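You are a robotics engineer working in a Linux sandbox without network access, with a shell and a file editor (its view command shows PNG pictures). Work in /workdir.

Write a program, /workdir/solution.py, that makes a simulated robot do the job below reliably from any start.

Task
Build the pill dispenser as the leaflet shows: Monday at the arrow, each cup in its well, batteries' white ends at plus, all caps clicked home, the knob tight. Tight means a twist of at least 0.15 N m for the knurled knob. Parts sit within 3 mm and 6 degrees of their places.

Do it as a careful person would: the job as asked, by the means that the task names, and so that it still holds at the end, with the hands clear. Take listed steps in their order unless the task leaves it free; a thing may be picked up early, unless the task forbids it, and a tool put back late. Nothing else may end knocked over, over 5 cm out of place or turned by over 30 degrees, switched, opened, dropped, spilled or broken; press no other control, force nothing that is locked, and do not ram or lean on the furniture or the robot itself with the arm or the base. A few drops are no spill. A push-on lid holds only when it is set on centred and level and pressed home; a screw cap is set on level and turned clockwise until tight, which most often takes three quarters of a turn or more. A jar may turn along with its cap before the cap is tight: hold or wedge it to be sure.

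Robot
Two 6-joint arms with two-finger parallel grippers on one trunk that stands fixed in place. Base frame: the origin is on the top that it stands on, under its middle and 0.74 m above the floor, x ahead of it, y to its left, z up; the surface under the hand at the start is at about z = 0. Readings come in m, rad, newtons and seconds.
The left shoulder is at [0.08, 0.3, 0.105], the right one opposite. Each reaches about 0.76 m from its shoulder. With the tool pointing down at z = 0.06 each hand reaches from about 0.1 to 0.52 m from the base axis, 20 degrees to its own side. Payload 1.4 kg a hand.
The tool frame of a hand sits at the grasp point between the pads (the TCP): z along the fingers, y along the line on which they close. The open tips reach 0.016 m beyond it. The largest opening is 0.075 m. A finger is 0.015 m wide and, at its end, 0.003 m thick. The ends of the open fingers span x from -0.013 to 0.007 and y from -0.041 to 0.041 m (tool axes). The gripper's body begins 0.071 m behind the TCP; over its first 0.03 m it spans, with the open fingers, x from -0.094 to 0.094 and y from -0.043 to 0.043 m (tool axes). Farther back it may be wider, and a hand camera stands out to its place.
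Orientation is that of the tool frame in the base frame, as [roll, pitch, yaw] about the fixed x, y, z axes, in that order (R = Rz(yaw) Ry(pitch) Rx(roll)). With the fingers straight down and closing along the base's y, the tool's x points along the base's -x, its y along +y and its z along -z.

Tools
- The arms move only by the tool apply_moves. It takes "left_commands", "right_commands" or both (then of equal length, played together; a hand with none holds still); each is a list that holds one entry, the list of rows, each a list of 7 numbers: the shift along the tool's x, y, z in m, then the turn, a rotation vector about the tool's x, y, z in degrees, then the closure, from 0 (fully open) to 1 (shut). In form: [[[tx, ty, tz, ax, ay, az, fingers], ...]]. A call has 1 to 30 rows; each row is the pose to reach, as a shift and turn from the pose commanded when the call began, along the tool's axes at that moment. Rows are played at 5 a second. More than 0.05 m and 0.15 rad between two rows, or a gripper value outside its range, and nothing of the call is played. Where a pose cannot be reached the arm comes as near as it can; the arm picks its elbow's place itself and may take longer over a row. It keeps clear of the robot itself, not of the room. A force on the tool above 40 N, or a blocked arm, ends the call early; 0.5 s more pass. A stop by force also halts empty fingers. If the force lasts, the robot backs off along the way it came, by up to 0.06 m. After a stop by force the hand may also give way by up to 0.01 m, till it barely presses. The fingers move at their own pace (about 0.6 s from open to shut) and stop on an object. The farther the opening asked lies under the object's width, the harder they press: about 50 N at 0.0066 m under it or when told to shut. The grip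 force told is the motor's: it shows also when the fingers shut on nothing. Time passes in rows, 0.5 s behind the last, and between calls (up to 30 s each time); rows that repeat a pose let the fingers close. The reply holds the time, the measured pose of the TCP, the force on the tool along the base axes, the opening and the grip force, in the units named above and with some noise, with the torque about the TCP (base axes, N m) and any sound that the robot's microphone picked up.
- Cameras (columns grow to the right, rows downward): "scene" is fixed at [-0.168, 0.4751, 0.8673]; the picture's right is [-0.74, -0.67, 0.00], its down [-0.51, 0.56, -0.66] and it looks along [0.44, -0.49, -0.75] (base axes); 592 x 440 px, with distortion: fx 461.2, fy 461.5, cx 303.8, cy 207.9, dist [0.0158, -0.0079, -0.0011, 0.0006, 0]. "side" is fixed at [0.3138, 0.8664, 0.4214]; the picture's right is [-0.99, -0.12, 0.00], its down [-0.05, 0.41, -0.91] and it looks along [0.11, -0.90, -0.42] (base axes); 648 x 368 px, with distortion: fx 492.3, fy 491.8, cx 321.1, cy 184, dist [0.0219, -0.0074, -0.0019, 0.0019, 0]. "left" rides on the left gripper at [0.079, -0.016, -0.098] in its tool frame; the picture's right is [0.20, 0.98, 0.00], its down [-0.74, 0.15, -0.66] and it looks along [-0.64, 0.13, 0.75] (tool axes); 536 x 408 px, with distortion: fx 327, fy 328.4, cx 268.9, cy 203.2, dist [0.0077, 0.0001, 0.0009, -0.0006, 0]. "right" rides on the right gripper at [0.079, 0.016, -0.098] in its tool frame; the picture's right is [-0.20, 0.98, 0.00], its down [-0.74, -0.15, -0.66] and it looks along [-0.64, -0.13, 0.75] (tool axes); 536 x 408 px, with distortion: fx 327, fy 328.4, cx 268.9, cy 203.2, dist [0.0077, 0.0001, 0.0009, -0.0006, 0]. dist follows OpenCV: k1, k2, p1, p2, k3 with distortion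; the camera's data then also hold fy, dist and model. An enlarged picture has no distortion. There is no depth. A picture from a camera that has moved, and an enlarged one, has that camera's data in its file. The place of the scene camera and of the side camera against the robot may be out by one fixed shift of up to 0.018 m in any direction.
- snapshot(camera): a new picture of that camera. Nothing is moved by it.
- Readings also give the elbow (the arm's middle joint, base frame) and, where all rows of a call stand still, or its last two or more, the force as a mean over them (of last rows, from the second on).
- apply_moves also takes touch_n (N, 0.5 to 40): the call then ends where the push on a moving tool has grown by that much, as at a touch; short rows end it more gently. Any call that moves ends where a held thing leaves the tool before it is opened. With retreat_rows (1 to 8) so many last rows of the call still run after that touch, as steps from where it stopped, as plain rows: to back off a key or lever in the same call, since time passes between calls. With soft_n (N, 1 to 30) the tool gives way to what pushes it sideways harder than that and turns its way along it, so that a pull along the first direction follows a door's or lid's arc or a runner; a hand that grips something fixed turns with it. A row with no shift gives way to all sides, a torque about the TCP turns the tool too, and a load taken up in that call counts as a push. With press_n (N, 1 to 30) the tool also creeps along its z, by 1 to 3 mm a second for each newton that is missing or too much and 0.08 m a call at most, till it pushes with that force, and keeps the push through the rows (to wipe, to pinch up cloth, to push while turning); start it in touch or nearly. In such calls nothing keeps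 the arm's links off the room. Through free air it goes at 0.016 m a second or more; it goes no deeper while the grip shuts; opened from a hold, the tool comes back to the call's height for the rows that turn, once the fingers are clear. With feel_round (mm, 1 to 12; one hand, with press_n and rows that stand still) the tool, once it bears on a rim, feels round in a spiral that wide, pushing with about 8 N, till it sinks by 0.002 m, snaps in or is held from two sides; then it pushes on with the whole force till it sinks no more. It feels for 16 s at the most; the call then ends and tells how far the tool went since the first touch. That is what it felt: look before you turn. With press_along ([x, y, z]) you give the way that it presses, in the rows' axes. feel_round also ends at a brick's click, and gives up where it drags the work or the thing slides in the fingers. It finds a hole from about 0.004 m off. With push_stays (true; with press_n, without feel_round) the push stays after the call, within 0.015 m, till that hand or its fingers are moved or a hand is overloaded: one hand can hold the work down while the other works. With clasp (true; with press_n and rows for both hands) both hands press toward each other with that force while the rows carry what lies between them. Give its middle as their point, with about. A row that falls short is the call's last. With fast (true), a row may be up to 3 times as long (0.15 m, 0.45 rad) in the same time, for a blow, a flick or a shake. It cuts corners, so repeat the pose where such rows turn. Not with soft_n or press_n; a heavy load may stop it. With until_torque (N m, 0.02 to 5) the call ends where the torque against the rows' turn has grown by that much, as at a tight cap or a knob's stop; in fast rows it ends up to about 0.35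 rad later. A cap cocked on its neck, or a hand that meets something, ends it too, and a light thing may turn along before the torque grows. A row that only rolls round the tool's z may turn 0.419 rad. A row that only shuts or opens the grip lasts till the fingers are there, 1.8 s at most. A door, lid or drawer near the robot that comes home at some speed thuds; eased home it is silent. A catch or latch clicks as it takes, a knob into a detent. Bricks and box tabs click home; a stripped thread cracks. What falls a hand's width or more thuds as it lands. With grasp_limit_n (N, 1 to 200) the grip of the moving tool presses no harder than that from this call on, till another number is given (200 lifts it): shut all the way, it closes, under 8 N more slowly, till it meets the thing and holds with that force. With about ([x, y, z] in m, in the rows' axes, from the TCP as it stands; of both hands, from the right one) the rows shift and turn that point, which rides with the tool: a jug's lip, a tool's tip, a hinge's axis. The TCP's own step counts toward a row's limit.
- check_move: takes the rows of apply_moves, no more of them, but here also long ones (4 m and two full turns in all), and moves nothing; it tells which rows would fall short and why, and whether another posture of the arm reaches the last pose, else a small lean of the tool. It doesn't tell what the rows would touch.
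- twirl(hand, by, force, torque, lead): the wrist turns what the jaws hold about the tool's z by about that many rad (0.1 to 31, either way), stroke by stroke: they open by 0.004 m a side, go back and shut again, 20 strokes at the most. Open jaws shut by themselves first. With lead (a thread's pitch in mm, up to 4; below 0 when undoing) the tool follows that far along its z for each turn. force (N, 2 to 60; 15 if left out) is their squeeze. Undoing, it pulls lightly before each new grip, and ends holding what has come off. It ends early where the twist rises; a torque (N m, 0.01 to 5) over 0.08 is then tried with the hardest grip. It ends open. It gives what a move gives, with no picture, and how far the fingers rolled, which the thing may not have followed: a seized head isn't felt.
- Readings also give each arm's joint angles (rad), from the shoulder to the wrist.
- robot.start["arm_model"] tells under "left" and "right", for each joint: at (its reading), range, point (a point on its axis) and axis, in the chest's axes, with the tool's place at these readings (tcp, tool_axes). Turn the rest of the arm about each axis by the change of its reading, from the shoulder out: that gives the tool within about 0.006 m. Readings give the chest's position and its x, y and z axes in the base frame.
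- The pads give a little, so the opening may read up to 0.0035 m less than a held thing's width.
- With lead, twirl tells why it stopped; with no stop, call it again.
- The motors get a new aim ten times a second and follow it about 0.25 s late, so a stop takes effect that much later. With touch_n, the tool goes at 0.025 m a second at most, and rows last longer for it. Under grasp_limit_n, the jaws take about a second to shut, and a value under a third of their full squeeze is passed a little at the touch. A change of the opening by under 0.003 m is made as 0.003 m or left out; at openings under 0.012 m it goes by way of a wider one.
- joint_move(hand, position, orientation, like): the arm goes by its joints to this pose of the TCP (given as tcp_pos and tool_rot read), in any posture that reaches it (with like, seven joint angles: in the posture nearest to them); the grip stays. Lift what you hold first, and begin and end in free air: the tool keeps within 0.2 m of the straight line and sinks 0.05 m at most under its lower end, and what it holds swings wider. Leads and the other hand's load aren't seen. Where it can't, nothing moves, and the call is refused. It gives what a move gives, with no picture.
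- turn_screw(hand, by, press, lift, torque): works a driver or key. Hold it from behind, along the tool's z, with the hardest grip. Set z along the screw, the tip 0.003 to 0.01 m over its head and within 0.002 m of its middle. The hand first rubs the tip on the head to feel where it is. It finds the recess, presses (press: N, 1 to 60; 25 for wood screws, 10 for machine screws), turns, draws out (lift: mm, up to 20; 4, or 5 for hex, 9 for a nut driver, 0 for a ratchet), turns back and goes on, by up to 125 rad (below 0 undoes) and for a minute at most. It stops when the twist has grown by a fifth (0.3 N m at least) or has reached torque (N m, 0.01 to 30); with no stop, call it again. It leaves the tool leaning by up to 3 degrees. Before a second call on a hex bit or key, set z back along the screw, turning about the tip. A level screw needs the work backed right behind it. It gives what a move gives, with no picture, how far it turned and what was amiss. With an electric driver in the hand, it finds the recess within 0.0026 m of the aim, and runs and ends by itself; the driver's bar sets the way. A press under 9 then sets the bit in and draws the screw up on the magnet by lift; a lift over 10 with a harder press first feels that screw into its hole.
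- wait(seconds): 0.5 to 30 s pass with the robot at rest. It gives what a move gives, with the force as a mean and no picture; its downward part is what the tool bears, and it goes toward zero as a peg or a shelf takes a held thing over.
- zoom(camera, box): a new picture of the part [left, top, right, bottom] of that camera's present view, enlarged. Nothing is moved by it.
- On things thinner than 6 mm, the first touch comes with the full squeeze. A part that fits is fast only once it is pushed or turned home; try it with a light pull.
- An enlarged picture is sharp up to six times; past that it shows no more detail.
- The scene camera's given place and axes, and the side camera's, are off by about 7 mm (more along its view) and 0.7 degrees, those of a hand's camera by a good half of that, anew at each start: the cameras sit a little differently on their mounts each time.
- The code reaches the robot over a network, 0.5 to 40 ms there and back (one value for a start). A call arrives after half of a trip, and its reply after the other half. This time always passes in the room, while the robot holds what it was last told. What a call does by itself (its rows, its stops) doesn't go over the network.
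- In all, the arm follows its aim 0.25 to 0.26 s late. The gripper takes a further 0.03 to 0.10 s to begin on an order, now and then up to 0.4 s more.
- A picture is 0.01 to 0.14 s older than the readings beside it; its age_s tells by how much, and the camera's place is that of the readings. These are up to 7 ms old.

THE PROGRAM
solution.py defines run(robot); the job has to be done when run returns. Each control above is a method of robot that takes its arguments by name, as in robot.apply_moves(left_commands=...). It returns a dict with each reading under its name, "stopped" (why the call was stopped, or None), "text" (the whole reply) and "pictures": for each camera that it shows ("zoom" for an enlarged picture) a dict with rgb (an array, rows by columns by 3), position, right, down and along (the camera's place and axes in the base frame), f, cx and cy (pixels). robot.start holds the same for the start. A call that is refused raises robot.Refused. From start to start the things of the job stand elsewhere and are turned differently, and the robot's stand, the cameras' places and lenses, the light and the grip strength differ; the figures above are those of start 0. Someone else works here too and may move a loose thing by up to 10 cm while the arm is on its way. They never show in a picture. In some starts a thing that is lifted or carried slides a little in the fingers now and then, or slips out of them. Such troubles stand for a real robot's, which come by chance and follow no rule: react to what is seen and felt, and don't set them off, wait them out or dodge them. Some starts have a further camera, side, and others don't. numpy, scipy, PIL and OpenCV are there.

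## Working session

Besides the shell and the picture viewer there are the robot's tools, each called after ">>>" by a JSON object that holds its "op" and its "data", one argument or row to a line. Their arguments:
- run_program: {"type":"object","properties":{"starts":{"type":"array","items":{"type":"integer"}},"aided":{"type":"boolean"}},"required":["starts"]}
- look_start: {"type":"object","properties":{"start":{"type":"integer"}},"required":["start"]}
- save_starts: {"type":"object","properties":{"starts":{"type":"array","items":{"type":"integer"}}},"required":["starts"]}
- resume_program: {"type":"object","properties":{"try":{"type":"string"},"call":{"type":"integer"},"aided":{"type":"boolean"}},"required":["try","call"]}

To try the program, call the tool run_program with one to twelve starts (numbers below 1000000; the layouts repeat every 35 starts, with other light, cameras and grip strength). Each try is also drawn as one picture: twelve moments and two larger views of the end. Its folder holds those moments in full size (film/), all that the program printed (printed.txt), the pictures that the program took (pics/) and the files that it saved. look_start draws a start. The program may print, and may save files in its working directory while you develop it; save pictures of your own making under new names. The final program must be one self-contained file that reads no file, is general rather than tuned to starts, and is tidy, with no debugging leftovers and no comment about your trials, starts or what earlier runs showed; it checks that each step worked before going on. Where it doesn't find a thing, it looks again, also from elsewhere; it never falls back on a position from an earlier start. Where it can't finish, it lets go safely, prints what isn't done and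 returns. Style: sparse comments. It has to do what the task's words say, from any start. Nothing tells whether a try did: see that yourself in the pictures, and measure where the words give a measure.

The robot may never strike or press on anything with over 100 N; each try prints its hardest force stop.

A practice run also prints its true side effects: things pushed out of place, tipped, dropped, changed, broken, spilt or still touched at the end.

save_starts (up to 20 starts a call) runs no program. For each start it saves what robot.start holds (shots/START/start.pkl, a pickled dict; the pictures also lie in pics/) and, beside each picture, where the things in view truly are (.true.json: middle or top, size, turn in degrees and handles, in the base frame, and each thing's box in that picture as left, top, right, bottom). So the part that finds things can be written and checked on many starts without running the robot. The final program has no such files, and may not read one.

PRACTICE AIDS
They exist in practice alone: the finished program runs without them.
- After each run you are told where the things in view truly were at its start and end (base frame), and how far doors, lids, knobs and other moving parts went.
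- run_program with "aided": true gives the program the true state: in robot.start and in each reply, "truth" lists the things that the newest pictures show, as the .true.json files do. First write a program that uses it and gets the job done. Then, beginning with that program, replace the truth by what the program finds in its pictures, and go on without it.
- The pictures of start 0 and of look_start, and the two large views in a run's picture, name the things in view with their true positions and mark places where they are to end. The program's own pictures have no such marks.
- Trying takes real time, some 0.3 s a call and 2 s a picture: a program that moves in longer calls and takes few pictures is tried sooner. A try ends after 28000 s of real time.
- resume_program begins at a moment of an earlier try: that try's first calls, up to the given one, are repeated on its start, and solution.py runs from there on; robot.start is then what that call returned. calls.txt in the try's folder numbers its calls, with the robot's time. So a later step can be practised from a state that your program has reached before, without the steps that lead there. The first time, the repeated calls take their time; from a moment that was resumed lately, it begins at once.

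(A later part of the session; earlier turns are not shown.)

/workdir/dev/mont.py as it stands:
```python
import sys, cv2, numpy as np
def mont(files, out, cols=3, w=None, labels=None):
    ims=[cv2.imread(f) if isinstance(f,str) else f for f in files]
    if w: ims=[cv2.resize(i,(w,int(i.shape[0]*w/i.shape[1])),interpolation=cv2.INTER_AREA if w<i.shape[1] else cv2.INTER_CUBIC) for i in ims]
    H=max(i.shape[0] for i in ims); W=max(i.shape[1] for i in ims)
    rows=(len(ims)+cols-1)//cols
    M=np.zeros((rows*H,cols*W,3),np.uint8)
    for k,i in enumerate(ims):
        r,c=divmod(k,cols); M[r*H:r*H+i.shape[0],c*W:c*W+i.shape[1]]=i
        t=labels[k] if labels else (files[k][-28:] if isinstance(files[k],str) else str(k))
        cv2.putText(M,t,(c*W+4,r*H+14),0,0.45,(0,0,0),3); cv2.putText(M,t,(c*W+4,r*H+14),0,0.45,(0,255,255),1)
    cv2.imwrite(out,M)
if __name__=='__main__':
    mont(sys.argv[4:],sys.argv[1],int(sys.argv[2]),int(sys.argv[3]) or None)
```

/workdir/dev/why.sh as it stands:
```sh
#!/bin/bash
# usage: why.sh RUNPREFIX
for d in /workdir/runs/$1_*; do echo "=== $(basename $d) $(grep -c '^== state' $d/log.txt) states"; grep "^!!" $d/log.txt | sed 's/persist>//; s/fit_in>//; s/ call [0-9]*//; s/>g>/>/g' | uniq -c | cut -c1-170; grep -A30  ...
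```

>>> {"op": "run_program", "data": {
  "starts": [35,36,39,40,41,42,44,46,48,50,52,53],
  "aided": true
}}

```text
start 35: the program ran to its end; ended at 1254 s after 1908 calls; force stops 0; side effects: none; picture: runs/031_start35/film.png
truly, at the start (base frame, m): dispenser base middle [0.36, -0.08, 0.05], turned -90.0 degrees; monday dose cup middle [0.221, -0.29, 0.016], turned 18.0 degrees; tuesday dose cup middle [0.146, -0.115, 0.016], turned -148.0 degrees; wednesday dose cup middle [0.205, -0.412, 0.016], turned 9.0 degrees; thursday dose cup middle [0.369, -0.247, 0.016], turned -166.0 degrees; friday dose cup middle [0.142, -0.291, 0.016], turned -119.0 degrees; saturday dose cup middle [0.316, -0.409, 0.016], turned -12.0 degrees; sunday dose cup middle [0.199, -0.237, 0.016], turned -107.0 degrees; cup wheel middle [0.415, 0.145, 0.015], turned -50.0 degrees; dispenser cover middle [0.493, -0.46, 0.029], turned -97.0 degrees; cover washer middle [0.447, -0.222, 0.013], turned -119.0 degrees; dispenser battery middle [0.179, 0.205, 0.007], turned -22.0 degrees; dispenser battery middle [0.573, 0.308, 0.007], turned -62.0 degrees; battery hatch middle [0.255, 0.165, 0.011], turned -90.0 degrees; alarm lens middle [0.295, 0.334, 0.012], turned -140.0 degrees; window lid middle [0.149, 0.037, 0.012], turned -173.0 degrees
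truly, at the end (base frame, m): dispenser base middle [0.36, -0.08, 0.05], turned -90.0 degrees; monday dose cup middle [0.345, -0.08, 0.05], turned 128.0 degrees; tuesday dose cup middle [0.365, -0.123, 0.05], turned -89.0 degrees; wednesday dose cup middle [0.411, -0.134, 0.05], turned 99.0 degrees; thursday dose cup middle [0.45, -0.106, 0.05], turned -107.0 degrees; friday dose cup middle [0.45, -0.057, 0.05], turned -161.0 degrees; saturday dose cup middle [0.414, -0.026, 0.05], turned 89.0 degrees; sunday dose cup middle [0.366, -0.036, 0.05], turned -22.0 degrees; cup wheel middle [0.4, -0.08, 0.045], turned -91.0 degrees; dispenser cover middle [0.394, -0.081, 0.057], turned -90.0 degrees; dispenser battery middle [0.279, -0.045, 0.037], turned -90.0 degrees; dispenser battery middle [0.25, -0.045, 0.037], turned -91.0 degrees; battery hatch middle [0.264, -0.045, 0.038], turned -90.0 degrees; alarm lens middle [0.278, -0.131, 0.04], turned 60.0 degrees; window lid middle [0.344, -0.081, 0.082], turned 89.0 degrees; knurled knob middle [0.4, -0.08, 0.098], turned 28.0 degrees

start 36: the simulator could not run this start; take another

start 39: the program ran to its end; ended at 1199 s after 1803 calls; force stops 0; side effects: none; picture: runs/031_start39/film.png
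truly, at the start (base frame, m): dispenser base middle [0.36, 0.12, 0.05], turned -90.0 degrees; monday dose cup middle [0.399, -0.151, 0.016], turned 115.0 degrees; wednesday dose cup middle [0.284, -0.236, 0.016], turned -31.0 degrees; thursday dose cup middle [0.255, -0.017, 0.016], turned -100.0 degrees; friday dose cup middle [0.115, -0.005, 0.016], turned -83.0 degrees; saturday dose cup middle [0.204, -0.176, 0.016], turned -106.0 degrees; sunday dose cup middle [0.26, -0.071, 0.016], turned -124.0 degrees; cup wheel middle [0.398, 0.351, 0.015], turned -53.0 degrees; dispenser cover middle [0.56, -0.262, 0.029], turned 151.0 degrees; cover washer middle [0.481, -0.056, 0.013], turned -84.0 degrees; dispenser battery middle [0.14, 0.249, 0.007], turned 131.0 degrees; dispenser battery middle [0.225, 0.29, 0.007], turned 146.0 degrees; battery hatch middle [0.106, 0.507, 0.011], turned 126.0 degrees; alarm lens middle [0.146, 0.421, 0.012], turned 109.0 degrees; window lid middle [0.34, 0.532, 0.012], turned 116.0 degrees; knurled knob middle [0.575, 0.409, 0.01], turned 86.0 degrees
truly, at the end (base frame, m): dispenser base middle [0.328, 0.166, 0.05], turned -91.0 degrees; monday dose cup middle [0.312, 0.167, 0.05], turned 135.0 degrees; tuesday dose cup middle [0.332, 0.123, 0.05], turned 142.0 degrees; wednesday dose cup middle [0.379, 0.111, 0.05], turned 88.0 degrees; thursday dose cup middle [0.417, 0.14, 0.05], turned -42.0 degrees; friday dose cup middle [0.418, 0.189, 0.05], turned 6.0 degrees; saturday dose cup middle [0.382, 0.219, 0.05], turned -26.0 degrees; sunday dose cup middle [0.334, 0.209, 0.05], turned -16.0 degrees; cup wheel middle [0.368, 0.165, 0.045], turned -92.0 degrees; dispenser cover middle [0.361, 0.165, 0.057], turned -91.0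 degrees; dispenser battery middle [0.247, 0.203, 0.037], turned -91.0 degrees; dispenser battery middle [0.218, 0.204, 0.038], turned -91.0 degrees; battery hatch middle [0.232, 0.203, 0.038], turned -91.0 degrees; alarm lens middle [0.245, 0.117, 0.04], turned 118.0 degrees; window lid middle [0.312, 0.166, 0.082], turned 89.0 degrees; knurled knob middle [0.368, 0.165, 0.098], turned 48.0 degrees

start 40: the simulator could not run this start; take another

start 41: the program ran to its end; ended at 1109 s after 1705 calls; force stops 0; side effects: none; picture: runs/031_start41/film.png
truly, at the start (base frame, m): dispenser base middle [0.36, -0.072, 0.05], turned -92.0 degrees; monday dose cup middle [0.338, -0.351, 0.016], turned -166.0 degrees; tuesday dose cup middle [0.221, -0.295, 0.016], turned 70.0 degrees; wednesday dose cup middle [0.231, -0.476, 0.016], turned 87.0 degrees; thursday dose cup middle [0.374, -0.247, 0.016], turned -80.0 degrees; friday dose cup middle [0.247, -0.385, 0.016], turned 27.0 degrees; saturday dose cup middle [0.354, -0.453, 0.016], turned 174.0 degrees; sunday dose cup middle [0.306, -0.255, 0.016], turned 98.0 degrees; cup wheel middle [0.372, 0.155, 0.015], turned -103.0 degrees; dispenser cover middle [0.536, -0.395, 0.029], turned 109.0 degrees; cover washer middle [0.451, -0.216, 0.013], turned -92.0 degrees; dispenser battery middle [0.228, 0.089, 0.007], turned -178.0 degrees; dispenser battery middle [0.183, -0.145, 0.007], turned 123.0 degrees; battery hatch middle [0.131, 0.016, 0.011], turned -97.0 degrees; alarm lens middle [0.143, 0.256, 0.012], turned -46.0 degrees; window lid middle [0.125, 0.163, 0.012], turned -27.0 degrees
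truly, at the end (base frame, m): dispenser base middle [0.36, -0.072, 0.05], turned -93.0 degrees; monday dose cup middle [0.345, -0.072, 0.05], turned -88.0 degrees; tuesday dose cup middle [0.364, -0.115, 0.05], turned 98.0 degrees; wednesday dose cup middle [0.41, -0.128, 0.05], turned 135.0 degrees; thursday dose cup middle [0.449, -0.099, 0.05], turned -23.0 degrees; friday dose cup middle [0.452, -0.05, 0.05], turned 95.0 degrees; saturday dose cup middle [0.414, -0.02, 0.05], turned -118.0 degrees; sunday dose cup middle [0.367, -0.029, 0.05], turned 125.0 degrees; cup wheel middle [0.4, -0.074, 0.045], turned -92.0 degrees; dispenser cover middle [0.394, -0.073, 0.057], turned -92.0 degrees; dispenser battery middle [0.251, -0.031, 0.037], turned -93.0 degrees; dispenser battery middle [0.28, -0.032, 0.037], turned -92.0 degrees; battery hatch middle [0.266, -0.032, 0.038], turned -92.0 degrees; alarm lens middle [0.276, -0.118, 0.04], turned 111.0 degrees; window lid middle [0.345, -0.071, 0.082], turned 177.0 degrees; knurled knob middle [0.4, -0.074, 0.098], turned -80.0 degrees

start 42: the simulator could not run this start; take another

start 44: the simulator could not run this start; take another

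start 46: the program ran to its end; ended at 28 s after 16 calls; force stops 0; side effects: none; picture: runs/031_start46/film.png
truly, at the start (base frame, m): dispenser base middle [0.36, -0.386, 0.05], turned -90.0 degrees; monday dose cup middle [0.305, -0.627, 0.016], turned -55.0 degrees; tuesday dose cup middle [0.129, -0.434, 0.016], turned 179.0 degrees; wednesday dose cup middle [0.26, -0.7, 0.016], turned 7.0 degrees; thursday dose cup middle [0.377, -0.539, 0.016], turned -105.0 degrees; friday dose cup middle [0.089, -0.553, 0.016], turned 2.0 degrees; saturday dose cup middle [0.36, -0.708, 0.016], turned 177.0 degrees; sunday dose cup middle [0.361, -0.6, 0.016], turned -74.0 degrees; cup wheel middle [0.39, -0.145, 0.015], turned -32.0 degrees; dispenser cover middle [0.516, -0.699, 0.029], turned 100.0 degrees; cover washer middle [0.452, -0.526, 0.013], turned -89.0 degrees; dispenser battery middle [0.147, -0.305, 0.007], turned -45.0 degrees; dispenser battery middle [0.174, -0.418, 0.007], turned -90.0 degrees; battery hatch middle [0.069, -0.135, 0.011], turned 117.0 degrees; alarm lens middle [0.517, 0.042, 0.012], turned 155.0 degrees; window lid middle [0.271, 0.085, 0.012], turned -65.0 degrees
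truly, at the end (base frame, m): dispenser base middle [0.36, -0.386, 0.05], turned -90.0 degrees; monday dose cup middle [0.305, -0.627, 0.016], turned -55.0 degrees; tuesday dose cup middle [0.129, -0.434, 0.016], turned 179.0 degrees; wednesday dose cup middle [0.26, -0.7, 0.016], turned 7.0 degrees; thursday dose cup middle [0.377, -0.539, 0.016], turned -105.0 degrees; friday dose cup middle [0.089, -0.553, 0.016], turned 2.0 degrees; saturday dose cup middle [0.36, -0.708, 0.016], turned 177.0 degrees; sunday dose cup middle [0.361, -0.6, 0.016], turned -74.0 degrees; cup wheel middle [0.39, -0.145, 0.015], turned -32.0 degrees; dispenser cover middle [0.516, -0.699, 0.029], turned 100.0 degrees; cover washer middle [0.452, -0.526, 0.013], turned -89.0 degrees; dispenser battery middle [0.147, -0.305, 0.007], turned -45.0 degrees; dispenser battery middle [0.174, -0.418, 0.007], turned -90.0 degrees; battery hatch middle [0.069, -0.135, 0.011], turned 117.0 degrees; alarm lens middle [0.517, 0.042, 0.012], turned 155.0 degrees; window lid middle [0.271, 0.085, 0.012], turned -65.0 degrees
Gave up, as attempt to get argmin of an empty sequence. Not done: find the parts, fit the battery, fit the battery, fit the alarm lens, fit the battery hatch, fit the cup wheel, fit the Wednesday cup, fit the Tuesday cup, fit the Monday cup, fit the Sunday cup, fit the Saturday cup, fit the Friday cup, fit the Thursday cup, fit the cover, fit the washer, fit the knob, tighten the knob, fit the window lid

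start 48: the simulator could not run this start; take another

start 50: the program ran to its end; ended at 1135 s after 1612 calls; force stops 0; side effects: none; picture: runs/031_start50/film.png
truly, at the start (base frame, m): dispenser base middle [0.322, -0.332, 0.05], turned -92.0 degrees; monday dose cup middle [0.25, -0.63, 0.016], turned 125.0 degrees; tuesday dose cup middle [0.202, -0.517, 0.016], turned 114.0 degrees; wednesday dose cup middle [0.194, -0.728, 0.016], turned 85.0 degrees; thursday dose cup middle [0.333, -0.539, 0.016], turned -131.0 degrees; friday dose cup middle [0.025, -0.467, 0.016], turned -5.0 degrees; saturday dose cup middle [0.313, -0.747, 0.016], turned 78.0 degrees; sunday dose cup middle [0.282, -0.461, 0.016], turned -7.0 degrees; cup wheel middle [0.339, -0.095, 0.015], turned 177.0 degrees; dispenser cover middle [0.493, -0.709, 0.029], turned 4.0 degrees; cover washer middle [0.424, -0.488, 0.013], turned -92.0 degrees; dispenser battery middle [0.138, -0.411, 0.007], turned 26.0 degrees; dispenser battery middle [0.142, 0.041, 0.007], turned -124.0 degrees; battery hatch middle [0.172, -0.055, 0.011], turned 170.0 degrees; alarm lens middle [0.324, 0.076, 0.012], turned 101.0 degrees; window lid middle [0.132, -0.137, 0.012], turned -6.0 degrees
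truly, at the end (base frame, m): dispenser base middle [0.322, -0.332, 0.05], turned -92.0 degrees; monday dose cup middle [0.307, -0.331, 0.05], turned 112.0 degrees; tuesday dose cup middle [0.326, -0.375, 0.05], turned 151.0 degrees; wednesday dose cup middle [0.372, -0.387, 0.05], turned 152.0 degrees; thursday dose cup middle [0.412, -0.359, 0.05], turned -94.0 degrees; friday dose cup middle [0.413, -0.311, 0.05], turned 43.0 degrees; saturday dose cup middle [0.376, -0.279, 0.05], turned -175.0 degrees; sunday dose cup middle [0.329, -0.289, 0.05], turned 70.0 degrees; cup wheel middle [0.362, -0.333, 0.045], turned -92.0 degrees; dispenser cover middle [0.356, -0.333, 0.057], turned -91.0 degrees; cover washer middle [0.362, -0.333, 0.087], turned -79.0 degrees; dispenser battery middle [0.213, -0.292, 0.037], turned -92.0 degrees; dispenser battery middle [0.242, -0.293, 0.037], turned -91.0 degrees; battery hatch middle [0.227, -0.292, 0.038], turned -91.0 degrees; alarm lens middle [0.238, -0.379, 0.04], turned -2.0 degrees; window lid middle [0.306, -0.332, 0.082], turned -1.0 degrees

start 52: the simulator could not run this start; take another

start 53: the simulator could not run this start; take another
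```

```bash
cd /workdir; ls -d runs/031*; for d in runs/031_*; do echo "$d: $(ls $d | wc -l) files; $(grep -c '^== state' $d/log.txt) states; $(tail -1 $d/log.txt | cut -c1-120); $(stat -c %y $d/log.txt | cut -c12-19)"; done; dev/why.sh 031; df -h /workdir | tail -1; free -m
```

```text
runs/031_start35
runs/031_start36
runs/031_start39
runs/031_start40
runs/031_start41
runs/031_start42
runs/031_start44
runs/031_start46
runs/031_start48
runs/031_start50
runs/031_start52
runs/031_start53
runs/031_start35: 317 files; 18 states; END real 2952 cpu 144; 17:56:41
runs/031_start36: 220 files; 13 states; !! Trouble('the cover is not to be found') persist>fit_in>locate>find call 1770; 17:53:33
runs/031_start39: 310 files; 18 states; END real 2785 cpu 143; 17:53:53
runs/031_start40: 249 files; 14 states; !! Trouble('the washer is not to be found') persist>fit_in>locate>find call 1795; 17:57:26
runs/031_start41: 286 files; 18 states; END real 2534 cpu 113; 17:49:42
runs/031_start42: 258 files; 14 states; !! Trouble('the washer is not to be found') persist>fit_in>locate>find call 2172; 17:56:21
runs/031_start44: 350 files; 16 states;   stroke 2275 14 [  0.3  -2.8   6.8 | -1.1 -0.2   0.3] -0.8114370556925576 [0.02, 0.04, 0.12] False; 17:58:58
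runs/031_start46: 7 files; 0 states; END real 89 cpu 27; 17:10:23
runs/031_start48: 259 files; 14 states; !! Trouble('the washer is not to be found') persist>fit_in>locate>find call 1810; 17:56:36
runs/031_start50: 289 files; 18 states; END real 2531 cpu 135; 17:51:17
runs/031_start52: 262 files; 14 states;    [1958 apply_moves] stops so far: 1; 17:59:10
runs/031_start53: 257 files; 14 states; !! Trouble('the washer is not to be found') persist>fit_in>locate>find call 1824; 17:56:53
=== 031_start35 18 states
      1 !! Lost('the Sunday cup is not where it was') fetch>grasp>sight_part
      1 !! Trouble('something is in the way') fetch>grasp>approach
      2 !! NoWay('no way past the robot itself') fetch>grasp>travel
=== 031_start36 13 states
      1 !! Lost('the cover is not where it was') insert>approach>lower>glide>follow>follow>play
      3 !! Trouble('the cover is not to be found') locate>find
=== 031_start39 18 states
      1 !! Lost('the battery is not where it was') fetch>take_anyhow>grasp>sight_part
      1 !! Trouble("the hand doesn't get to its place") fetch>grasp>centre
=== 031_start40 14 states
      1 !! Trouble('something is in the way') insert>approach
      7 !! Trouble('the washer is not to be found') locate>find
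=== 031_start41 18 states
      1 !! Trouble('something is in the way') fetch>grasp>approach
      1 !! NoWay('no way past the robot itself') fetch>grasp>travel
=== 031_start42 14 states
      1 !! Trouble('something is in the way') fetch>take_anyhow>grasp>approach
      1 !! Trouble('missed the battery') fetch>take_anyhow>grasp>shut
      1 !! Lost('the battery is not where it was') fetch>take_anyhow>grasp>sight_part
      1 !! Trouble('something is in the way') fetch>grasp>approach
      1 !! Lost('the Monday cup is not where it was') fetch>grasp>sight_part
      1 !! Lost('the washer is not where it was') insert>lower>glide>follow>follow>play
      2 !! Trouble('the washer is not to be found') locate>find
=== 031_start44 16 states
      1 !! Trouble('something is in the way') fetch>take_anyhow>grasp>approach
      1 !! Lost('the cover is not where it was') fetch>rise>glide>follow>follow>play
      2 !! Trouble("the cover doesn't go in") insert
=== 031_start46 0 states
      9 !! ValueError('attempt to get argmin of an empty sequence') survey>calibrate
=== 031_start48 14 states
      1 !! Trouble('something is in the way') fetch>grasp>approach
      1 !! Trouble("the washer doesn't go in") insert
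      4 !! Trouble('the washer is not to be found') locate>find
=== 031_start50 18 states
=== 031_start52 14 states
      3 !! Trouble('something is in the way') fetch>grasp>approach
      1 !! Trouble("the washer doesn't go in") insert
      7 !! Trouble('the washer is not to be found') locate>find
=== 031_start53 14 states
      2 !! Trouble('something is in the way') fetch>grasp>approach
      1 !! Trouble("the washer doesn't go in") insert
      6 !! Trouble('the washer is not to be found') locate>find
/dev/vda        252G  4.9G   77G   6% /
               total        used        free      shared  buff/cache   available
Mem:            3984         384        2986          13         865        3600
Swap:              0           0           0
```

```bash
cd /workdir; dmesg 2>/dev/null | tail -5; uptime; for s in 40 48 52 53; do echo "=== $s"; sed -n '/== state 12/,$p' runs/031_start$s/log.txt | grep -v "check_move" | cut -c1-170 | head -42; done | head -150
```

```text
 19:01:11 up  9:18,  0 users,  load average: 4.50, 11.87, 13.93
=== 40
== state 12 call 1108 t 670
## washer right tilt 12 shunned 0 final True call 1110 t 670 real 1678 cpu 106
  1114 refit washer stand 0.70 n 220 [  4.1  -1.9  -4.7 |  0.1  0.2   0.0]
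  1124 lower True to 9.0 [ -0.4  -0.6  10.0 |  0.1  0.1  -0.1] [-0.2 -0.2  1.9]
  1125 refit washer stand 0.64 n 275 [  0.3   0.7   1.3 |  0.0  0.2   0.1]
  1129 lower True to 1.5 [  0.1  -0.7   2.6 |  0.0  0.1  -0.2] [-4.6  1.2 -0.8]
  1137 refit washer 0.74 n 63 [ -0.5  -0.4  -0.0 |  0.1 -0.1  -0.0]
  took: gap 23.5 grip vs plan [  0.3  -0.5   0.3 |  0.0  0.0   0.1]
  1144 grip 0.44 n 78 [  0.0   0.0   0.1 | -0.1  0.1   0.0] gap 23.5
  1144 grip loose 0.55 n 76 [ -0.6   0.0   0.2 | -0.1  2.9   0.0] gap 23.5
  1144 refit base 0.35 n 1497 [ -0.8   1.3   0.1 |  0.1  0.0   0.0]
    seen rel [  2.3  -2.1  33.2 | -0.1 -0.5   0.1] TRUE [ -0.7   0.9  36.0 |  0.0  0.0  32.0]
  1150 lower True to 17.5 [ -0.0   0.3  18.7 |  0.2  0.1  -0.1] [ 2.5 -0.7  1.9]
  1152 grip 0.44 n 91 [ -0.1   0.0  -0.0 | -0.1  0.1   0.0] gap 23.5
  1152 grip loose 0.44 n 91 [ -0.4  -0.0   0.5 | -0.1 -0.1   0.0] gap 23.5
  1152 refit base 0.31 n 1417 [  0.3   0.6  -0.2 | -0.0 -0.1   0.2]
    seen rel [  0.1   0.2  19.1 |  0.5 -0.0  -0.3] TRUE [ -3.7   1.2  22.0 |  0.0  0.0  32.0]
  1168 lower False to -2.5 [  0.2  -0.0   9.7 |  0.1 -0.1  -0.1] [2.6 0.8 6.5]
  1174 lower True to 17.5 [ -0.2  -1.0  16.9 |  0.0  0.2  -0.2] [2.5 2.  2.9]
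  1176 grip 0.47 n 98 [ -0.6  -0.2  -0.2 |  0.0  0.7  -0.0] gap 23.5
  1176 grip loose 0.57 n 93 [ -0.8  -0.3  -0.7 | -0.0  3.8   0.0] gap 23.5
  1176 refit base 0.31 n 1382 [  0.1  -0.9  -0.4 | -0.0 -0.0  -0.2]
    seen rel [  0.2  -0.1  17.5 |  0.3  0.7   0.1] TRUE [ -4.7   1.3  20.0 |  0.0  0.0  32.0]
  1186 lower False to -2.5 [  0.3   0.1  10.4 |  0.1 -0.4   0.0] [-0.2  0.2  4.4]
  1192 lower True to 17.5 [ -0.1  -0.1  17.6 |  0.1 -0.1  -0.1] [1.6 0.6 1.4]
  1194 grip 0.49 n 90 [ -0.0  -0.1   0.0 |  0.0  0.1  -0.0] gap 23.5
  1194 grip loose 0.61 n 89 [ -0.5  -0.2  -0.0 | -0.0  2.7   0.0] gap 23.5
  1194 refit base 0.31 n 1390 [  0.2  -0.1   0.7 | -0.1 -0.1   0.1]
    seen rel [ -0.3  -0.1  17.0 |  0.1  0.1  -0.2] TRUE [ -4.8   0.3  20.0 |  0.0  0.0  32.0]
  1204 lower False to -2.5 [  0.9   1.4   9.7 |  0.1 -0.2   0.1] [2.4 0.6 7.9]
  1212 lower True to 17.5 [ -0.1  -0.2  16.8 |  0.0 -0.1   0.4] [4.  1.4 3.1]
  1214 grip 0.50 n 90 [ -0.0  -0.0  -0.0 |  0.0 -0.0  -0.0] gap 23.5
  1214 grip loose 0.60 n 90 [ -0.9  -0.2   0.5 | -0.0  2.2   0.0] gap 23.5
  1214 refit base 0.31 n 1361 [ -0.0  -0.1   0.1 | -0.1 -0.1   0.1]
    seen rel [  0.0  -0.5  16.5 | -0.1  0.0   0.3] TRUE [ -4.8   0.3  19.0 |  0.0  0.0  33.0]
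  1230 lower False to -2.5 [  1.1  -0.1   9.3 |  0.2 -0.4  -0.1] [1.3 1.3 4.1]
  1236 lower True to 17.5 [  0.5   0.3  18.2 | -0.0 -0.0  -0.1] [3.4 1.2 1.5]
  1238 grip 0.48 n 85 [ -0.1  -0.1  -0.1 |  0.1 -0.1  -0.0] gap 23.5
  1238 grip loose 0.55 n 88 [ -0.9  -0.2   0.3 |  0.1  2.0  -0.0] gap 23.5
  1238 refit base 0.31 n 1407 [  0.4   0.3   0.3 |  0.0 -0.1   0.0]
    seen rel [  0.4  -0.5  18.1 | -0.2  0.1  -0.1] TRUE [ -4.7   1.3  21.0 |  0.0  0.0  32.0]
  1252 lower False to -2.5 [ -0.4   0.3   4.3 |  0.0 -0.3   0.0] [ 1.8 -0.1  5.8]
=== 48
== state 12 call 1324 t 901
## washer right tilt 12 shunned 0 final True call 1326 t 901 real 1973 cpu 156
  1330 refit washer stand 0.73 n 205 [  4.1  -0.6  -6.6 |  0.0  0.2  -0.7]
  1342 lower True to 9.0 [  0.1  -1.2   8.8 |  0.0 -0.0  -0.1] [-2.9 -0.5  1.8]
  1343 refit washer stand 0.65 n 246 [ -0.3   0.2   2.6 | -0.0  0.2  -0.1]
  1345 lower True to 1.5 [  0.4  -0.3   3.0 |  0.0 -0.1  -0.0] [ 0.1 -0.6  1.4]
  1351 refit washer 0.59 n 66 [  1.3  -0.1   0.7 |  0.0  0.2  -0.0]
  took: gap 24.0 grip vs plan [ -2.7  -0.2   1.9 |  0.2 -0.2  -0.0]
  1358 grip 0.50 n 80 [ -0.0   0.0   0.1 | -0.0  0.4   0.0] gap 24.0
  1358 grip loose 0.51 n 79 [ -0.1   0.0   0.2 | -0.0  0.6   0.0] gap 24.0
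  1358 refit base 0.31 n 1568 [  0.6   0.3  -1.7 |  0.4  0.1   0.5]
    seen rel [ -1.3   1.6  34.7 |  0.1  0.3  -0.2] TRUE [ -5.0  -2.0  36.0 |  0.0  0.0  13.0]
  1364 lower True to 17.5 [ -0.2   0.3  20.3 |  0.0 -0.3   0.0] [3.1 2.9 1.4]
  1366 grip 0.32 n 88 [ -0.0  -0.0   0.0 | -0.0  0.2   0.0] gap 24.0
  1366 grip loose 0.44 n 88 [ -0.0  -0.1  -0.7 | -0.1  3.2   0.0] gap 24.0
  1366 refit base 0.30 n 1313 [ -0.2   0.9   1.2 |  0.3  0.1  -0.2]
    seen rel [ -0.1  -0.1  18.9 | -0.1 -0.1   0.2] TRUE [ -3.0  -1.0  21.0 |  0.0  0.0  13.0]
  1376 lower False to -2.5 [  0.2  -0.0  10.2 |  0.1 -0.2  -0.0] [0.8 0.1 4.8]
  1382 lower True to 17.5 [ -0.1   0.4  16.9 | -0.1  0.1   0.1] [-3.6 -1.7 -1.1]
  1384 grip 0.19 n 89 [ -0.3   0.0  -0.2 | -0.0 -0.0  -0.0] gap 23.5
  1384 grip loose 0.49 n 90 [ -0.9  -0.1  -0.4 | -0.0 -4.6   0.0] gap 23.5
  1384 refit base 0.29 n 1261 [ -0.9   0.2  -0.2 |  0.2  0.2   0.0]
    seen rel [  0.8  -1.7  17.6 | -3.9 -2.3   0.1] TRUE [ -3.0  -1.0  17.0 |  0.0  0.0   7.0]
  1394 lower False to -2.5 [ -0.4   1.2  10.9 |  0.1 -0.3   0.3] [-3.  -2.4  0.3]
  1400 lower True to 17.5 [ -0.2   0.2  18.7 | -0.1 -0.2  -0.2] [4.5 3.1 1.6]
  1402 grip 0.42 n 88 [ -0.0   0.0   0.0 | -0.0 -0.0   0.0] gap 23.5
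  1402 grip loose 0.43 n 88 [ -0.5  -0.1   0.6 | -0.0 -0.5   0.0] gap 23.5
  1402 refit base 0.28 n 1251 [ -0.2  -0.7   0.9 |  0.1  0.1  -0.2]
    seen rel [  0.5  -0.6  17.1 |  0.0 -0.0  -0.1] TRUE [ -5.0  -1.0  19.0 |  0.0  0.0   6.0]
  1412 lower False to -2.5 [ -0.6   0.5  10.9 |  0.1 -0.0   0.1] [3.6 2.1 1.4]
  1418 lower True to 17.5 [  0.4   0.1  20.3 |  0.2 -0.1  -0.0] [0.2 0.6 1.5]
  1420 grip 0.44 n 86 [ -0.0  -0.0   0.0 | -0.0 -0.0   0.0] gap 23.5
  1420 grip loose 0.44 n 85 [ -0.4  -0.1   0.5 | -0.0 -0.4   0.0] gap 23.5
  1420 refit base 0.29 n 1290 [  0.3  -1.0  -0.4 |  0.1  0.2  -0.0]
    seen rel [  0.9   0.1  20.5 | -0.1 -0.2   0.0] TRUE [ -5.0  -1.0  22.0 |  0.0  0.0   6.0]
  1430 lower False to -2.5 [  0.7   0.6  10.9 |  0.2 -0.5   0.1] [6.3 4.2 5.5]
  1436 lower True to 17.5 [  0.0  -0.4  16.6 |  0.0 -0.2   0.1] [5.7 3.8 1.9]
  1438 grip 0.40 n 89 [ -0.0   0.0   0.0 | -0.0 -0.0   0.0] gap 23.5
  1438 grip loose 0.37 n 85 [  0.7   0.1  -0.2 |  0.0 -2.6  -0.0] gap 23.5
  1438 refit base 0.27 n 1225 [ -0.5   0.9   0.5 |  0.1  0.0   0.1]
    seen rel [ -0.7  -0.8  15.6 |  0.1 -0.0  -0.0] TRUE [ -4.0  -3.0  18.0 |  0.0  0.0   6.0]
  1450 lower False to -2.5 [  0.4  -0.1  10.1 |  0.2 -0.5   0.1] [-1.6 -1.9  1.1]
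=== 52
== state 12 call 1294 t 812
## washer right tilt 12 shunned 0 final True call 1296 t 812 real 1880 cpu 134
   [1299 apply_moves] stops so far: 1
  1300 refit washer stand 0.71 n 255 [  3.9  -5.5  -4.6 |  0.2  0.2   5.4]
   [1302 apply_moves] stops so far: 1
   [1304 apply_moves] stops so far: 1
   [1306 apply_moves] stops so far: 1
   [1308 apply_moves] stops so far: 1
   [1310 apply_moves] stops so far: 1
  1310 lower True to 9.0 [  0.8  -0.3   9.0 | -0.1 -0.3  -0.1] [0.  0.2 2.2]
  1311 refit washer stand 0.65 n 271 [  0.2  -0.1   1.3 |  0.1  0.2  -0.0]
   [1313 apply_moves] stops so far: 1
   [1315 apply_moves] stops so far: 1
  1315 lower True to 1.5 [  0.7  -0.2   1.6 | -0.3 -0.1  -0.1] [1.6 0.2 0.9]
   [1317 apply_moves] stops so far: 1
   [1319 apply_moves] stops so far: 1
   [1320 apply_moves] stops so far: 1
  1321 refit washer 0.44 n 78 [  0.5  -0.1   0.7 | -0.0 -0.0  -0.0]
  took: gap 25.1 grip vs plan [ -0.7  -0.0   0.4 |  0.2 -0.1  -0.1]
   [1323 apply_moves] stops so far: 1
   [1326 apply_moves] stops so far: 1
  1328 grip 0.25 n 84 [ -0.0  -0.1  -0.1 |  0.0 -0.0  -0.0] gap 25.1
  1328 grip loose 0.38 n 83 [  0.4  -0.1  -1.6 |  0.1  3.0  -0.0] gap 25.1
  1328 refit base 0.29 n 1417 [ -0.4   1.0   0.3 |  0.3  0.1   0.5]
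    seen rel [  0.3  -1.4  25.0 |  0.1  0.0  -0.2] TRUE [ -2.0  -2.0  27.0 |  0.0  0.0  59.0]
   [1330 apply_moves] stops so far: 1
   [1332 apply_moves] stops so far: 1
  1332 lower True to 17.5 [ -1.1  -0.4  18.6 |  0.0  0.2   0.3] [-2.2 -1.  -0.7]
  1334 grip 0.23 n 103 [  0.0  -0.1  -0.0 |  0.0 -0.1  -0.0] gap 25.1
  1334 grip loose 0.47 n 101 [  0.9  -0.3  -2.6 |  0.0  5.7   0.0] gap 25.1
  1334 refit base 0.26 n 1378 [ -0.2   1.0  -0.2 |  0.3  0.2   0.1]
    seen rel [ -2.4   1.2  21.1 |  3.8  4.3   0.0] TRUE [ -4.0  -3.0  21.0 |  0.0  0.0  60.0]
   [1336 apply_moves] stops so far: 1
   [1338 apply_moves] stops so far: 1
   [1340 apply_moves] stops so far: 1
   [1342 apply_moves] stops so far: 1
   [1344 apply_moves] stops so far: 1
   [1346 apply_moves] stops so far: 1
   [1348 apply_moves] stops so far: 1
  1348 lower False to -2.5 [  1.5  -0.2   6.9 |  0.1 -0.3   0.1] [3.5 1.7 5.2]
   [1350 apply_moves] stops so far: 1
   [1352 apply_moves] stops so far: 1
=== 53
== state 12 call 1249 t 772
## washer right tilt 12 shunned 0 final True call 1251 t 772 real 1826 cpu 119
  1255 refit washer stand 0.66 n 246 [  0.6  -3.2  -5.9 | -0.0  0.2  -1.6]
  1267 lower True to 9.0 [  0.7  -0.3   9.1 | -0.1 -0.1  -0.1] [0.1 0.4 1.3]
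  1268 refit washer stand 0.61 n 270 [  0.9   0.2   1.3 |  0.1  0.1   0.2]
  1272 lower True to 1.5 [  0.6  -0.8   1.7 | -0.1  0.1  -0.2] [-0.3 -0.2  1.2]
  1278 refit washer 0.69 n 81 [ -0.7   0.0  -0.4 | -0.1 -0.1   0.0]
  took: gap 23.6 grip vs plan [  2.0  -0.0   1.4 |  0.1  0.1  -0.0]
  1285 grip 0.46 n 83 [  0.1  -0.0   0.0 |  0.0  0.1  -0.0] gap 23.6
  1285 grip loose 0.47 n 82 [ -0.1  -0.1  -0.4 |  0.0  3.1  -0.0] gap 23.6
  1285 refit base 0.34 n 1494 [ -0.7  -0.4  -0.5 |  0.2  0.2  -0.0]
    seen rel [  3.3  -2.8  33.1 | -0.6 -1.1   0.4] TRUE [  1.0   0.0  36.0 |  0.0  0.0  50.0]
  1291 lower True to 17.5 [ -0.8  -0.5  17.9 |  0.2 -0.1  -0.1] [5.8 2.8 2.4]
  1293 grip 0.28 n 105 [ -0.5  -0.0  -0.3 |  0.0  0.4  -0.0] gap 23.6
  1293 grip loose 0.51 n 102 [ -1.7  -0.1   1.1 |  0.1  4.5  -0.0] gap 23.6
  1293 refit base 0.33 n 1211 [ -0.3   1.2   0.4 |  0.3  0.3  -0.0]
    seen rel [ -0.0  -1.2  16.7 |  2.0  3.8  -0.1] TRUE [ -4.0  -3.0  21.0 |  0.0  0.0  49.0]
  1305 lower False to -2.5 [  0.0  -0.2   8.9 | -0.1  0.0   0.0] [2.4 1.2 6. ]
  1311 lower True to 17.5 [  1.1  -1.5  17.4 | -0.0 -0.2  -0.1] [4.2 1.6 2.5]
  1313 grip 0.55 n 102 [  0.0  -0.1  -0.0 |  0.0 -0.2  -0.0] gap 23.6
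```

```bash
cd /workdir; ls runs/031_start40/fit_11[45]* runs/031_start53/fit_129*; python dev/mont.py v/a.png 2 760 runs/031_start40/fit_1152a_base.jpg runs/031_start40/fit_1152b_base.jpg runs/031_start53/fit_1293a_base.jpg runs/031_start53/fit_1293b_base.jpg; for s in 35 39 41 50; do echo "== $s"; sed -n '/== state 12/,/== state 13/p' runs/031_start$s/log.txt | grep "refit base\|seen rel\|stays\|refit washer " | cut -c1-150; done
```

```text
runs/031_start40/fit_1144a_base.jpg
runs/031_start40/fit_1144a_held.jpg
runs/031_start40/fit_1144a_heldloose.jpg
runs/031_start40/fit_1144b_base.jpg
runs/031_start40/fit_1152a_base.jpg
runs/031_start40/fit_1152a_held.jpg
runs/031_start40/fit_1152a_heldloose.jpg
runs/031_start40/fit_1152b_base.jpg
runs/031_start53/fit_1293a_base.jpg
runs/031_start53/fit_1293a_held.jpg
runs/031_start53/fit_1293a_heldloose.jpg
runs/031_start53/fit_1293b_base.jpg
== 35
  1355 refit washer stand 0.67 n 255 [  1.9  -2.2  -7.3 | -0.0  0.2   0.3]
  1370 refit washer stand 0.57 n 272 [  0.9   0.2   3.3 |  0.0  0.2  -0.2]
  1378 refit washer 0.61 n 73 [  0.5   0.1  -0.1 | -0.2  0.1  -0.0]
  1385 refit base 0.34 n 1552 [ -1.1   1.5  -1.1 |  0.1  0.3  -0.3]
    seen rel [ -2.4  -1.7  33.5 | -0.8 -0.7  -0.1] TRUE [ -2.0  -4.0  35.0 |  0.0  0.0 -10.0]
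  1393 refit base 0.33 n 1259 [  0.1  -0.1   1.0 |  0.2  0.6   0.2]
    seen rel [  0.3  -0.2  16.1 |  3.1  3.1  -0.2] TRUE [ -4.0  -2.0  19.0 |  0.0  0.0 -10.0]
  1411 refit base 0.34 n 1247 [ -1.1  -1.0  -0.4 |  0.0  0.8  -0.1]
    seen rel [  1.0   0.4  17.1 | -7.1 -6.0  -0.0] TRUE [ -5.0  -2.0  16.0 |  0.0  0.0  -8.0]
  1433 refit base 0.30 n 1195 [ -1.3   1.7   0.5 |  0.2  0.6   0.2]
    seen rel [ -1.2   1.0  16.1 |  0.2  0.3  -0.2] TRUE [ -5.0  -3.0  11.0 |  0.0  0.0  -2.0]
  1457 refit base 0.31 n 1182 [ -0.5  -0.4   0.4 |  0.2  0.6  -0.1]
    seen rel [ -0.1   0.6  14.4 |  0.1  0.2   0.0] TRUE [ -5.0  -2.0  10.0 |  0.0  0.0  -1.0]
  1483 refit base 0.31 n 1199 [ -0.3  -0.3  -0.3 |  0.1  0.4  -0.1]
    seen rel [ -1.0   1.1  16.9 |  0.1 -0.0   0.0] TRUE [ -5.0  -2.0  13.0 |  0.0  0.0  -1.0]
  1513 refit base 0.32 n 1235 [ -0.5   0.6  -0.6 |  0.5  0.2   0.1]
    seen rel [  0.1   0.0  21.2 |  0.1  0.3  -0.1] TRUE [ -4.0  -2.0  15.0 |  0.0  0.0   4.0]
  1533 refit base 0.29 n 1243 [ -0.5   0.6  -0.6 |  0.3  0.2  -0.2]
    seen rel [  1.0  -2.4   4.4 | -0.4 -0.4   0.2] TRUE [ -1.0  -1.0  -2.0 |  0.0  0.0   5.0]
  1539 refit washer 0.12 n 62 [  0.0  -0.4  -0.1 | -0.0 -0.0  -0.0]
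  1543 refit base 0.41 n 1048 [  0.4  -1.8  -1.6 |  0.2  0.1  -0.0]
  1543 refit washer 0.49 n 56 [  1.9  -1.4   0.5 | -0.0 -0.1  -0.0]
  stays True
== 39
  1398 refit washer stand 0.68 n 210 [  2.1  -3.6  -3.4 |  0.2  0.1  -2.3]
  1409 refit washer stand 0.61 n 292 [  0.1   1.2   2.0 |  0.4  0.1   0.3]
  1419 refit washer 0.48 n 109 [  0.4  -0.2   0.6 |  0.1  0.0   0.0]
  1426 refit base 0.36 n 1326 [ -1.0   1.3  -0.3 |  0.2  0.3   0.2]
    seen rel [  0.7  -1.2  27.0 | -0.1  0.1  -0.8] TRUE [ -2.0   0.7  28.0 |  0.0  0.0  31.0]
  1432 refit base 0.33 n 1282 [ -0.9  -0.9  -0.3 |  0.3  0.4  -0.2]
    seen rel [  1.7   1.4  20.2 | -0.2 -0.4   0.4] TRUE [ -2.1   3.7  21.0 |  0.0  0.0  32.0]
  1454 refit base 0.34 n 1221 [ -0.0   1.3   0.0 |  0.3  0.3   0.1]
    seen rel [ -0.5  -1.1  18.4 |  0.1  0.1   0.0] TRUE [ -3.0  -0.4  18.0 |  0.0  0.0  32.0]
  1476 refit base 0.34 n 1260 [ -1.3  -0.8  -0.3 |  0.3  0.4  -0.1]
    seen rel [  0.7  -1.4  20.1 | -0.3 -0.1   0.3] TRUE [ -2.0   0.7  18.0 |  0.0  0.0  32.0]
  1496 refit base 0.32 n 1264 [ -0.3   0.9   0.3 |  0.1  0.5  -0.3]
    seen rel [ -0.7  -1.1  15.8 |  0.2 -0.3   0.2] TRUE [ -3.0   0.6  13.0 |  0.0  0.0  31.0]
  1518 refit base 0.30 n 1234 [ -0.3   0.9  -0.1 |  0.2  0.5   0.2]
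    seen rel [ -2.8   2.6   1.4 |  1.7  1.6  -0.2] TRUE [  1.0  -0.3  -1.0 |  0.0  0.0  31.0]
  1524 refit washer 0.49 n 49 [ -0.1  -1.5  -0.5 | -0.0  0.0  -0.0]
  stays True
== 41
  1202 refit washer stand 0.63 n 269 [  7.7  -3.4  -7.0 | -0.0  0.3   3.0]
  1217 refit washer stand 0.52 n 309 [ -0.1   1.2   3.3 | -0.0  0.1   0.1]
  1227 refit washer 0.45 n 66 [  0.9   0.4   0.6 | -0.0  0.1   0.0]
  1234 refit base 0.34 n 1529 [ -0.3   2.4  -1.8 |  0.3  0.4   0.3]
    seen rel [ -1.0   0.0  32.3 | -0.5  0.2  -0.1] TRUE [ -0.9  -2.6  32.0 |  0.0  0.0  18.0]
  1242 refit base 0.32 n 1229 [ -0.4   0.3   0.8 |  0.1  0.4  -0.1]
    seen rel [ -0.0   0.7  15.3 |  0.2 -0.1   0.2] TRUE [ -1.9  -2.7  16.0 |  0.0  0.0  18.0]
  1266 refit base 0.33 n 1199 [ -0.5  -0.2  -0.1 |  0.1  0.2   0.1]
    seen rel [  0.7  -1.6   3.2 | -0.1 -0.1  -0.1] TRUE [ -1.0  -0.6   4.0 |  0.0  0.0  18.0]
  1272 refit washer 0.00 n 0 [ -0.0   0.2  -1.4 | -0.0  0.0   0.0]
  1276 refit base 0.44 n 1006 [  0.9  -2.0  -0.6 |  0.1  0.0  -0.4]
  1276 refit washer 0.96 n 44 [ -0.3  -0.2  -0.1 | -0.0  0.0   0.0]
  stays True
== 50
  1235 refit washer stand 0.78 n 241 [  1.1  -4.8  -3.4 |  0.1  0.1  -1.2]
  1246 refit washer stand 0.71 n 272 [  0.2  -0.2   1.6 |  0.0  0.1  -0.0]
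  1256 refit washer 0.62 n 95 [ -0.5  -0.0   0.8 | -0.1 -0.2  -0.0]
  1263 refit base 0.34 n 1343 [ -0.0   1.4   0.5 | -0.0 -0.2   0.0]
    seen rel [ -0.9  -1.7  26.8 |  0.4  0.6  -0.4] TRUE [ -3.0  -0.7  29.0 |  0.0  0.0  12.0]
  1269 refit base 0.33 n 1229 [  0.1  -0.4  -1.2 | -0.1  0.1  -0.0]
    seen rel [ -0.4   0.1  16.1 |  0.3  0.0  -0.1] TRUE [ -3.0   1.3  18.0 |  0.0  0.0  13.0]
  1285 refit base 0.34 n 1247 [  0.2   1.0   0.3 | -0.1 -0.1   0.1]
    seen rel [  0.4  -0.6  18.2 |  0.3  0.6   0.1] TRUE [ -2.0   1.3  20.0 |  0.0  0.0  13.0]
  1301 refit base 0.34 n 1246 [ -0.2  -0.8   0.5 | -0.1 -0.0  -0.1]
    seen rel [  0.7   0.8  16.8 |  0.2  0.2   0.0] TRUE [ -3.1   3.3  19.0 |  0.0  0.0  13.0]
  1319 refit base 0.34 n 1241 [  1.1  -1.6   0.9 | -0.2 -0.5  -0.1]
    seen rel [ -1.1   1.2  18.8 | -2.0 -3.5   0.0] TRUE [ -4.1   3.3  18.0 |  0.0  0.0  13.0]
  1335 refit base 0.33 n 1164 [ -0.2   0.6  -0.9 |  0.1 -0.2  -0.1]
    seen rel [  1.9  -2.1   4.4 | -0.4 -0.1   0.0] TRUE [  0.0   0.4   5.0 |  0.0  0.0  13.0]
  1341 refit washer 0.69 n 118 [ -0.7   0.4   0.6 |  0.0  0.0  -0.0]
  stays True
```

View /workdir/v/a.png

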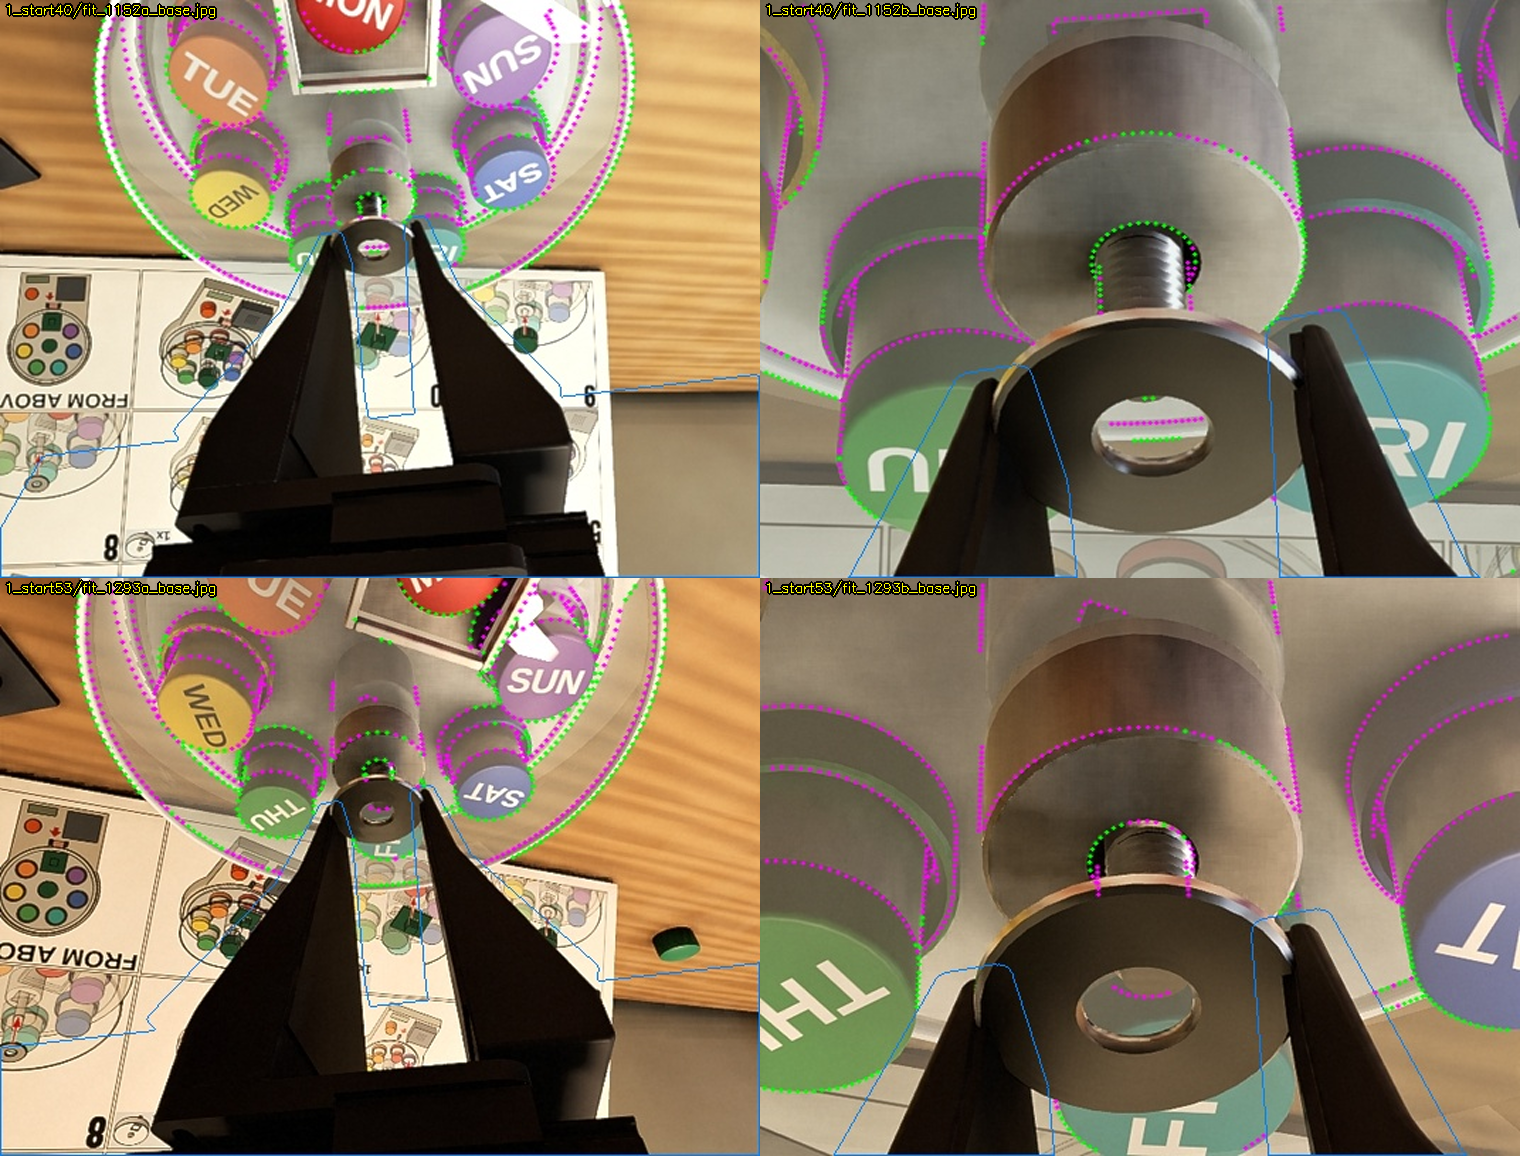

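```bash
cd /workdir; ls runs/031_start40/fit_11[1-3]* runs/031_start53/fit_12[5-7]*; python dev/mont.py v/a.png 3 520 runs/031_start40/fit_1114a_* runs/031_start40/fit_1125a_* runs/031_start40/fit_1137a* runs/031_start40/fit_1152a_held.jpg runs/031_start53/fit_1255a* runs/031_start53/fit_1268a* runs/031_start53/fit_1278a* runs/031_start53/fit_1293a_held.jpg runs/031_start53/fit_1293a_heldloose.jpg; grep -h -A12 '"cover washer"' shots/5/pics/*scene*.true.json | tr -d ' \n' | cut -c1-400; cat dev/rec.py
```

```text
runs/031_start40/fit_1114a_washerstand.jpg
runs/031_start40/fit_1125a_washerstand.jpg
runs/031_start40/fit_1137a_washer.jpg
runs/031_start53/fit_1255a_washerstand.jpg
runs/031_start53/fit_1268a_washerstand.jpg
runs/031_start53/fit_1278a_washer.jpg
{"time_s":0.0,"things":[{"name":"dispenserbase","centre":[0.339,-0.184,0.05],"size":[0.184,0.264,0.1],"yaw":-84.0,"tilt":0,"foot_top_z":[0.0,0.1],"box":[155,171,285,258]},{"name":"mondaydosecup","centre":[0.236,-0.411,0.016],"size":[0.03,0.03,0.032],"yaw":-46.0,"tilt":0,"foot_top_z":[0.0,0.032],"box":[213,138,226,154]},{"name":"tuesdaydosecup","centre":[0.146,-0.277,0.016],"size":[0.03,0.03,0.032]
exec(open('/workdir/dev/lib.py').read())
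def records(run):
    out=[]
    with open(f'/workdir/runs/{run}/fits.pkl','rb') as f:
        while True:
            try: out.append(pickle.load(f))
            except EOFError: return out
class _R: pass
def world(r):
    P=Searcher.__new__(Searcher); P.base,P.parts=leaflet_steps(); P.stand=washer_stand(); P.bench=r.get('bench'); P.arms=[_R(),_R()]
    for p,(a,b) in zip([P.base]+P.parts,r['places']): p.place,p.home=a,b
    V=[unpack(d) for d in r['views']]; a=P.arms[0]; P.arms[1].load=None
    a.load=None if r['load'] is None else P.parts[r['load']]; a.grip=r['grip']; a.pose=V[0].hand
    return P,a,V,([P.base]+P.parts)[r['part']] if not isinstance(r['part'],str) else P.stand
```

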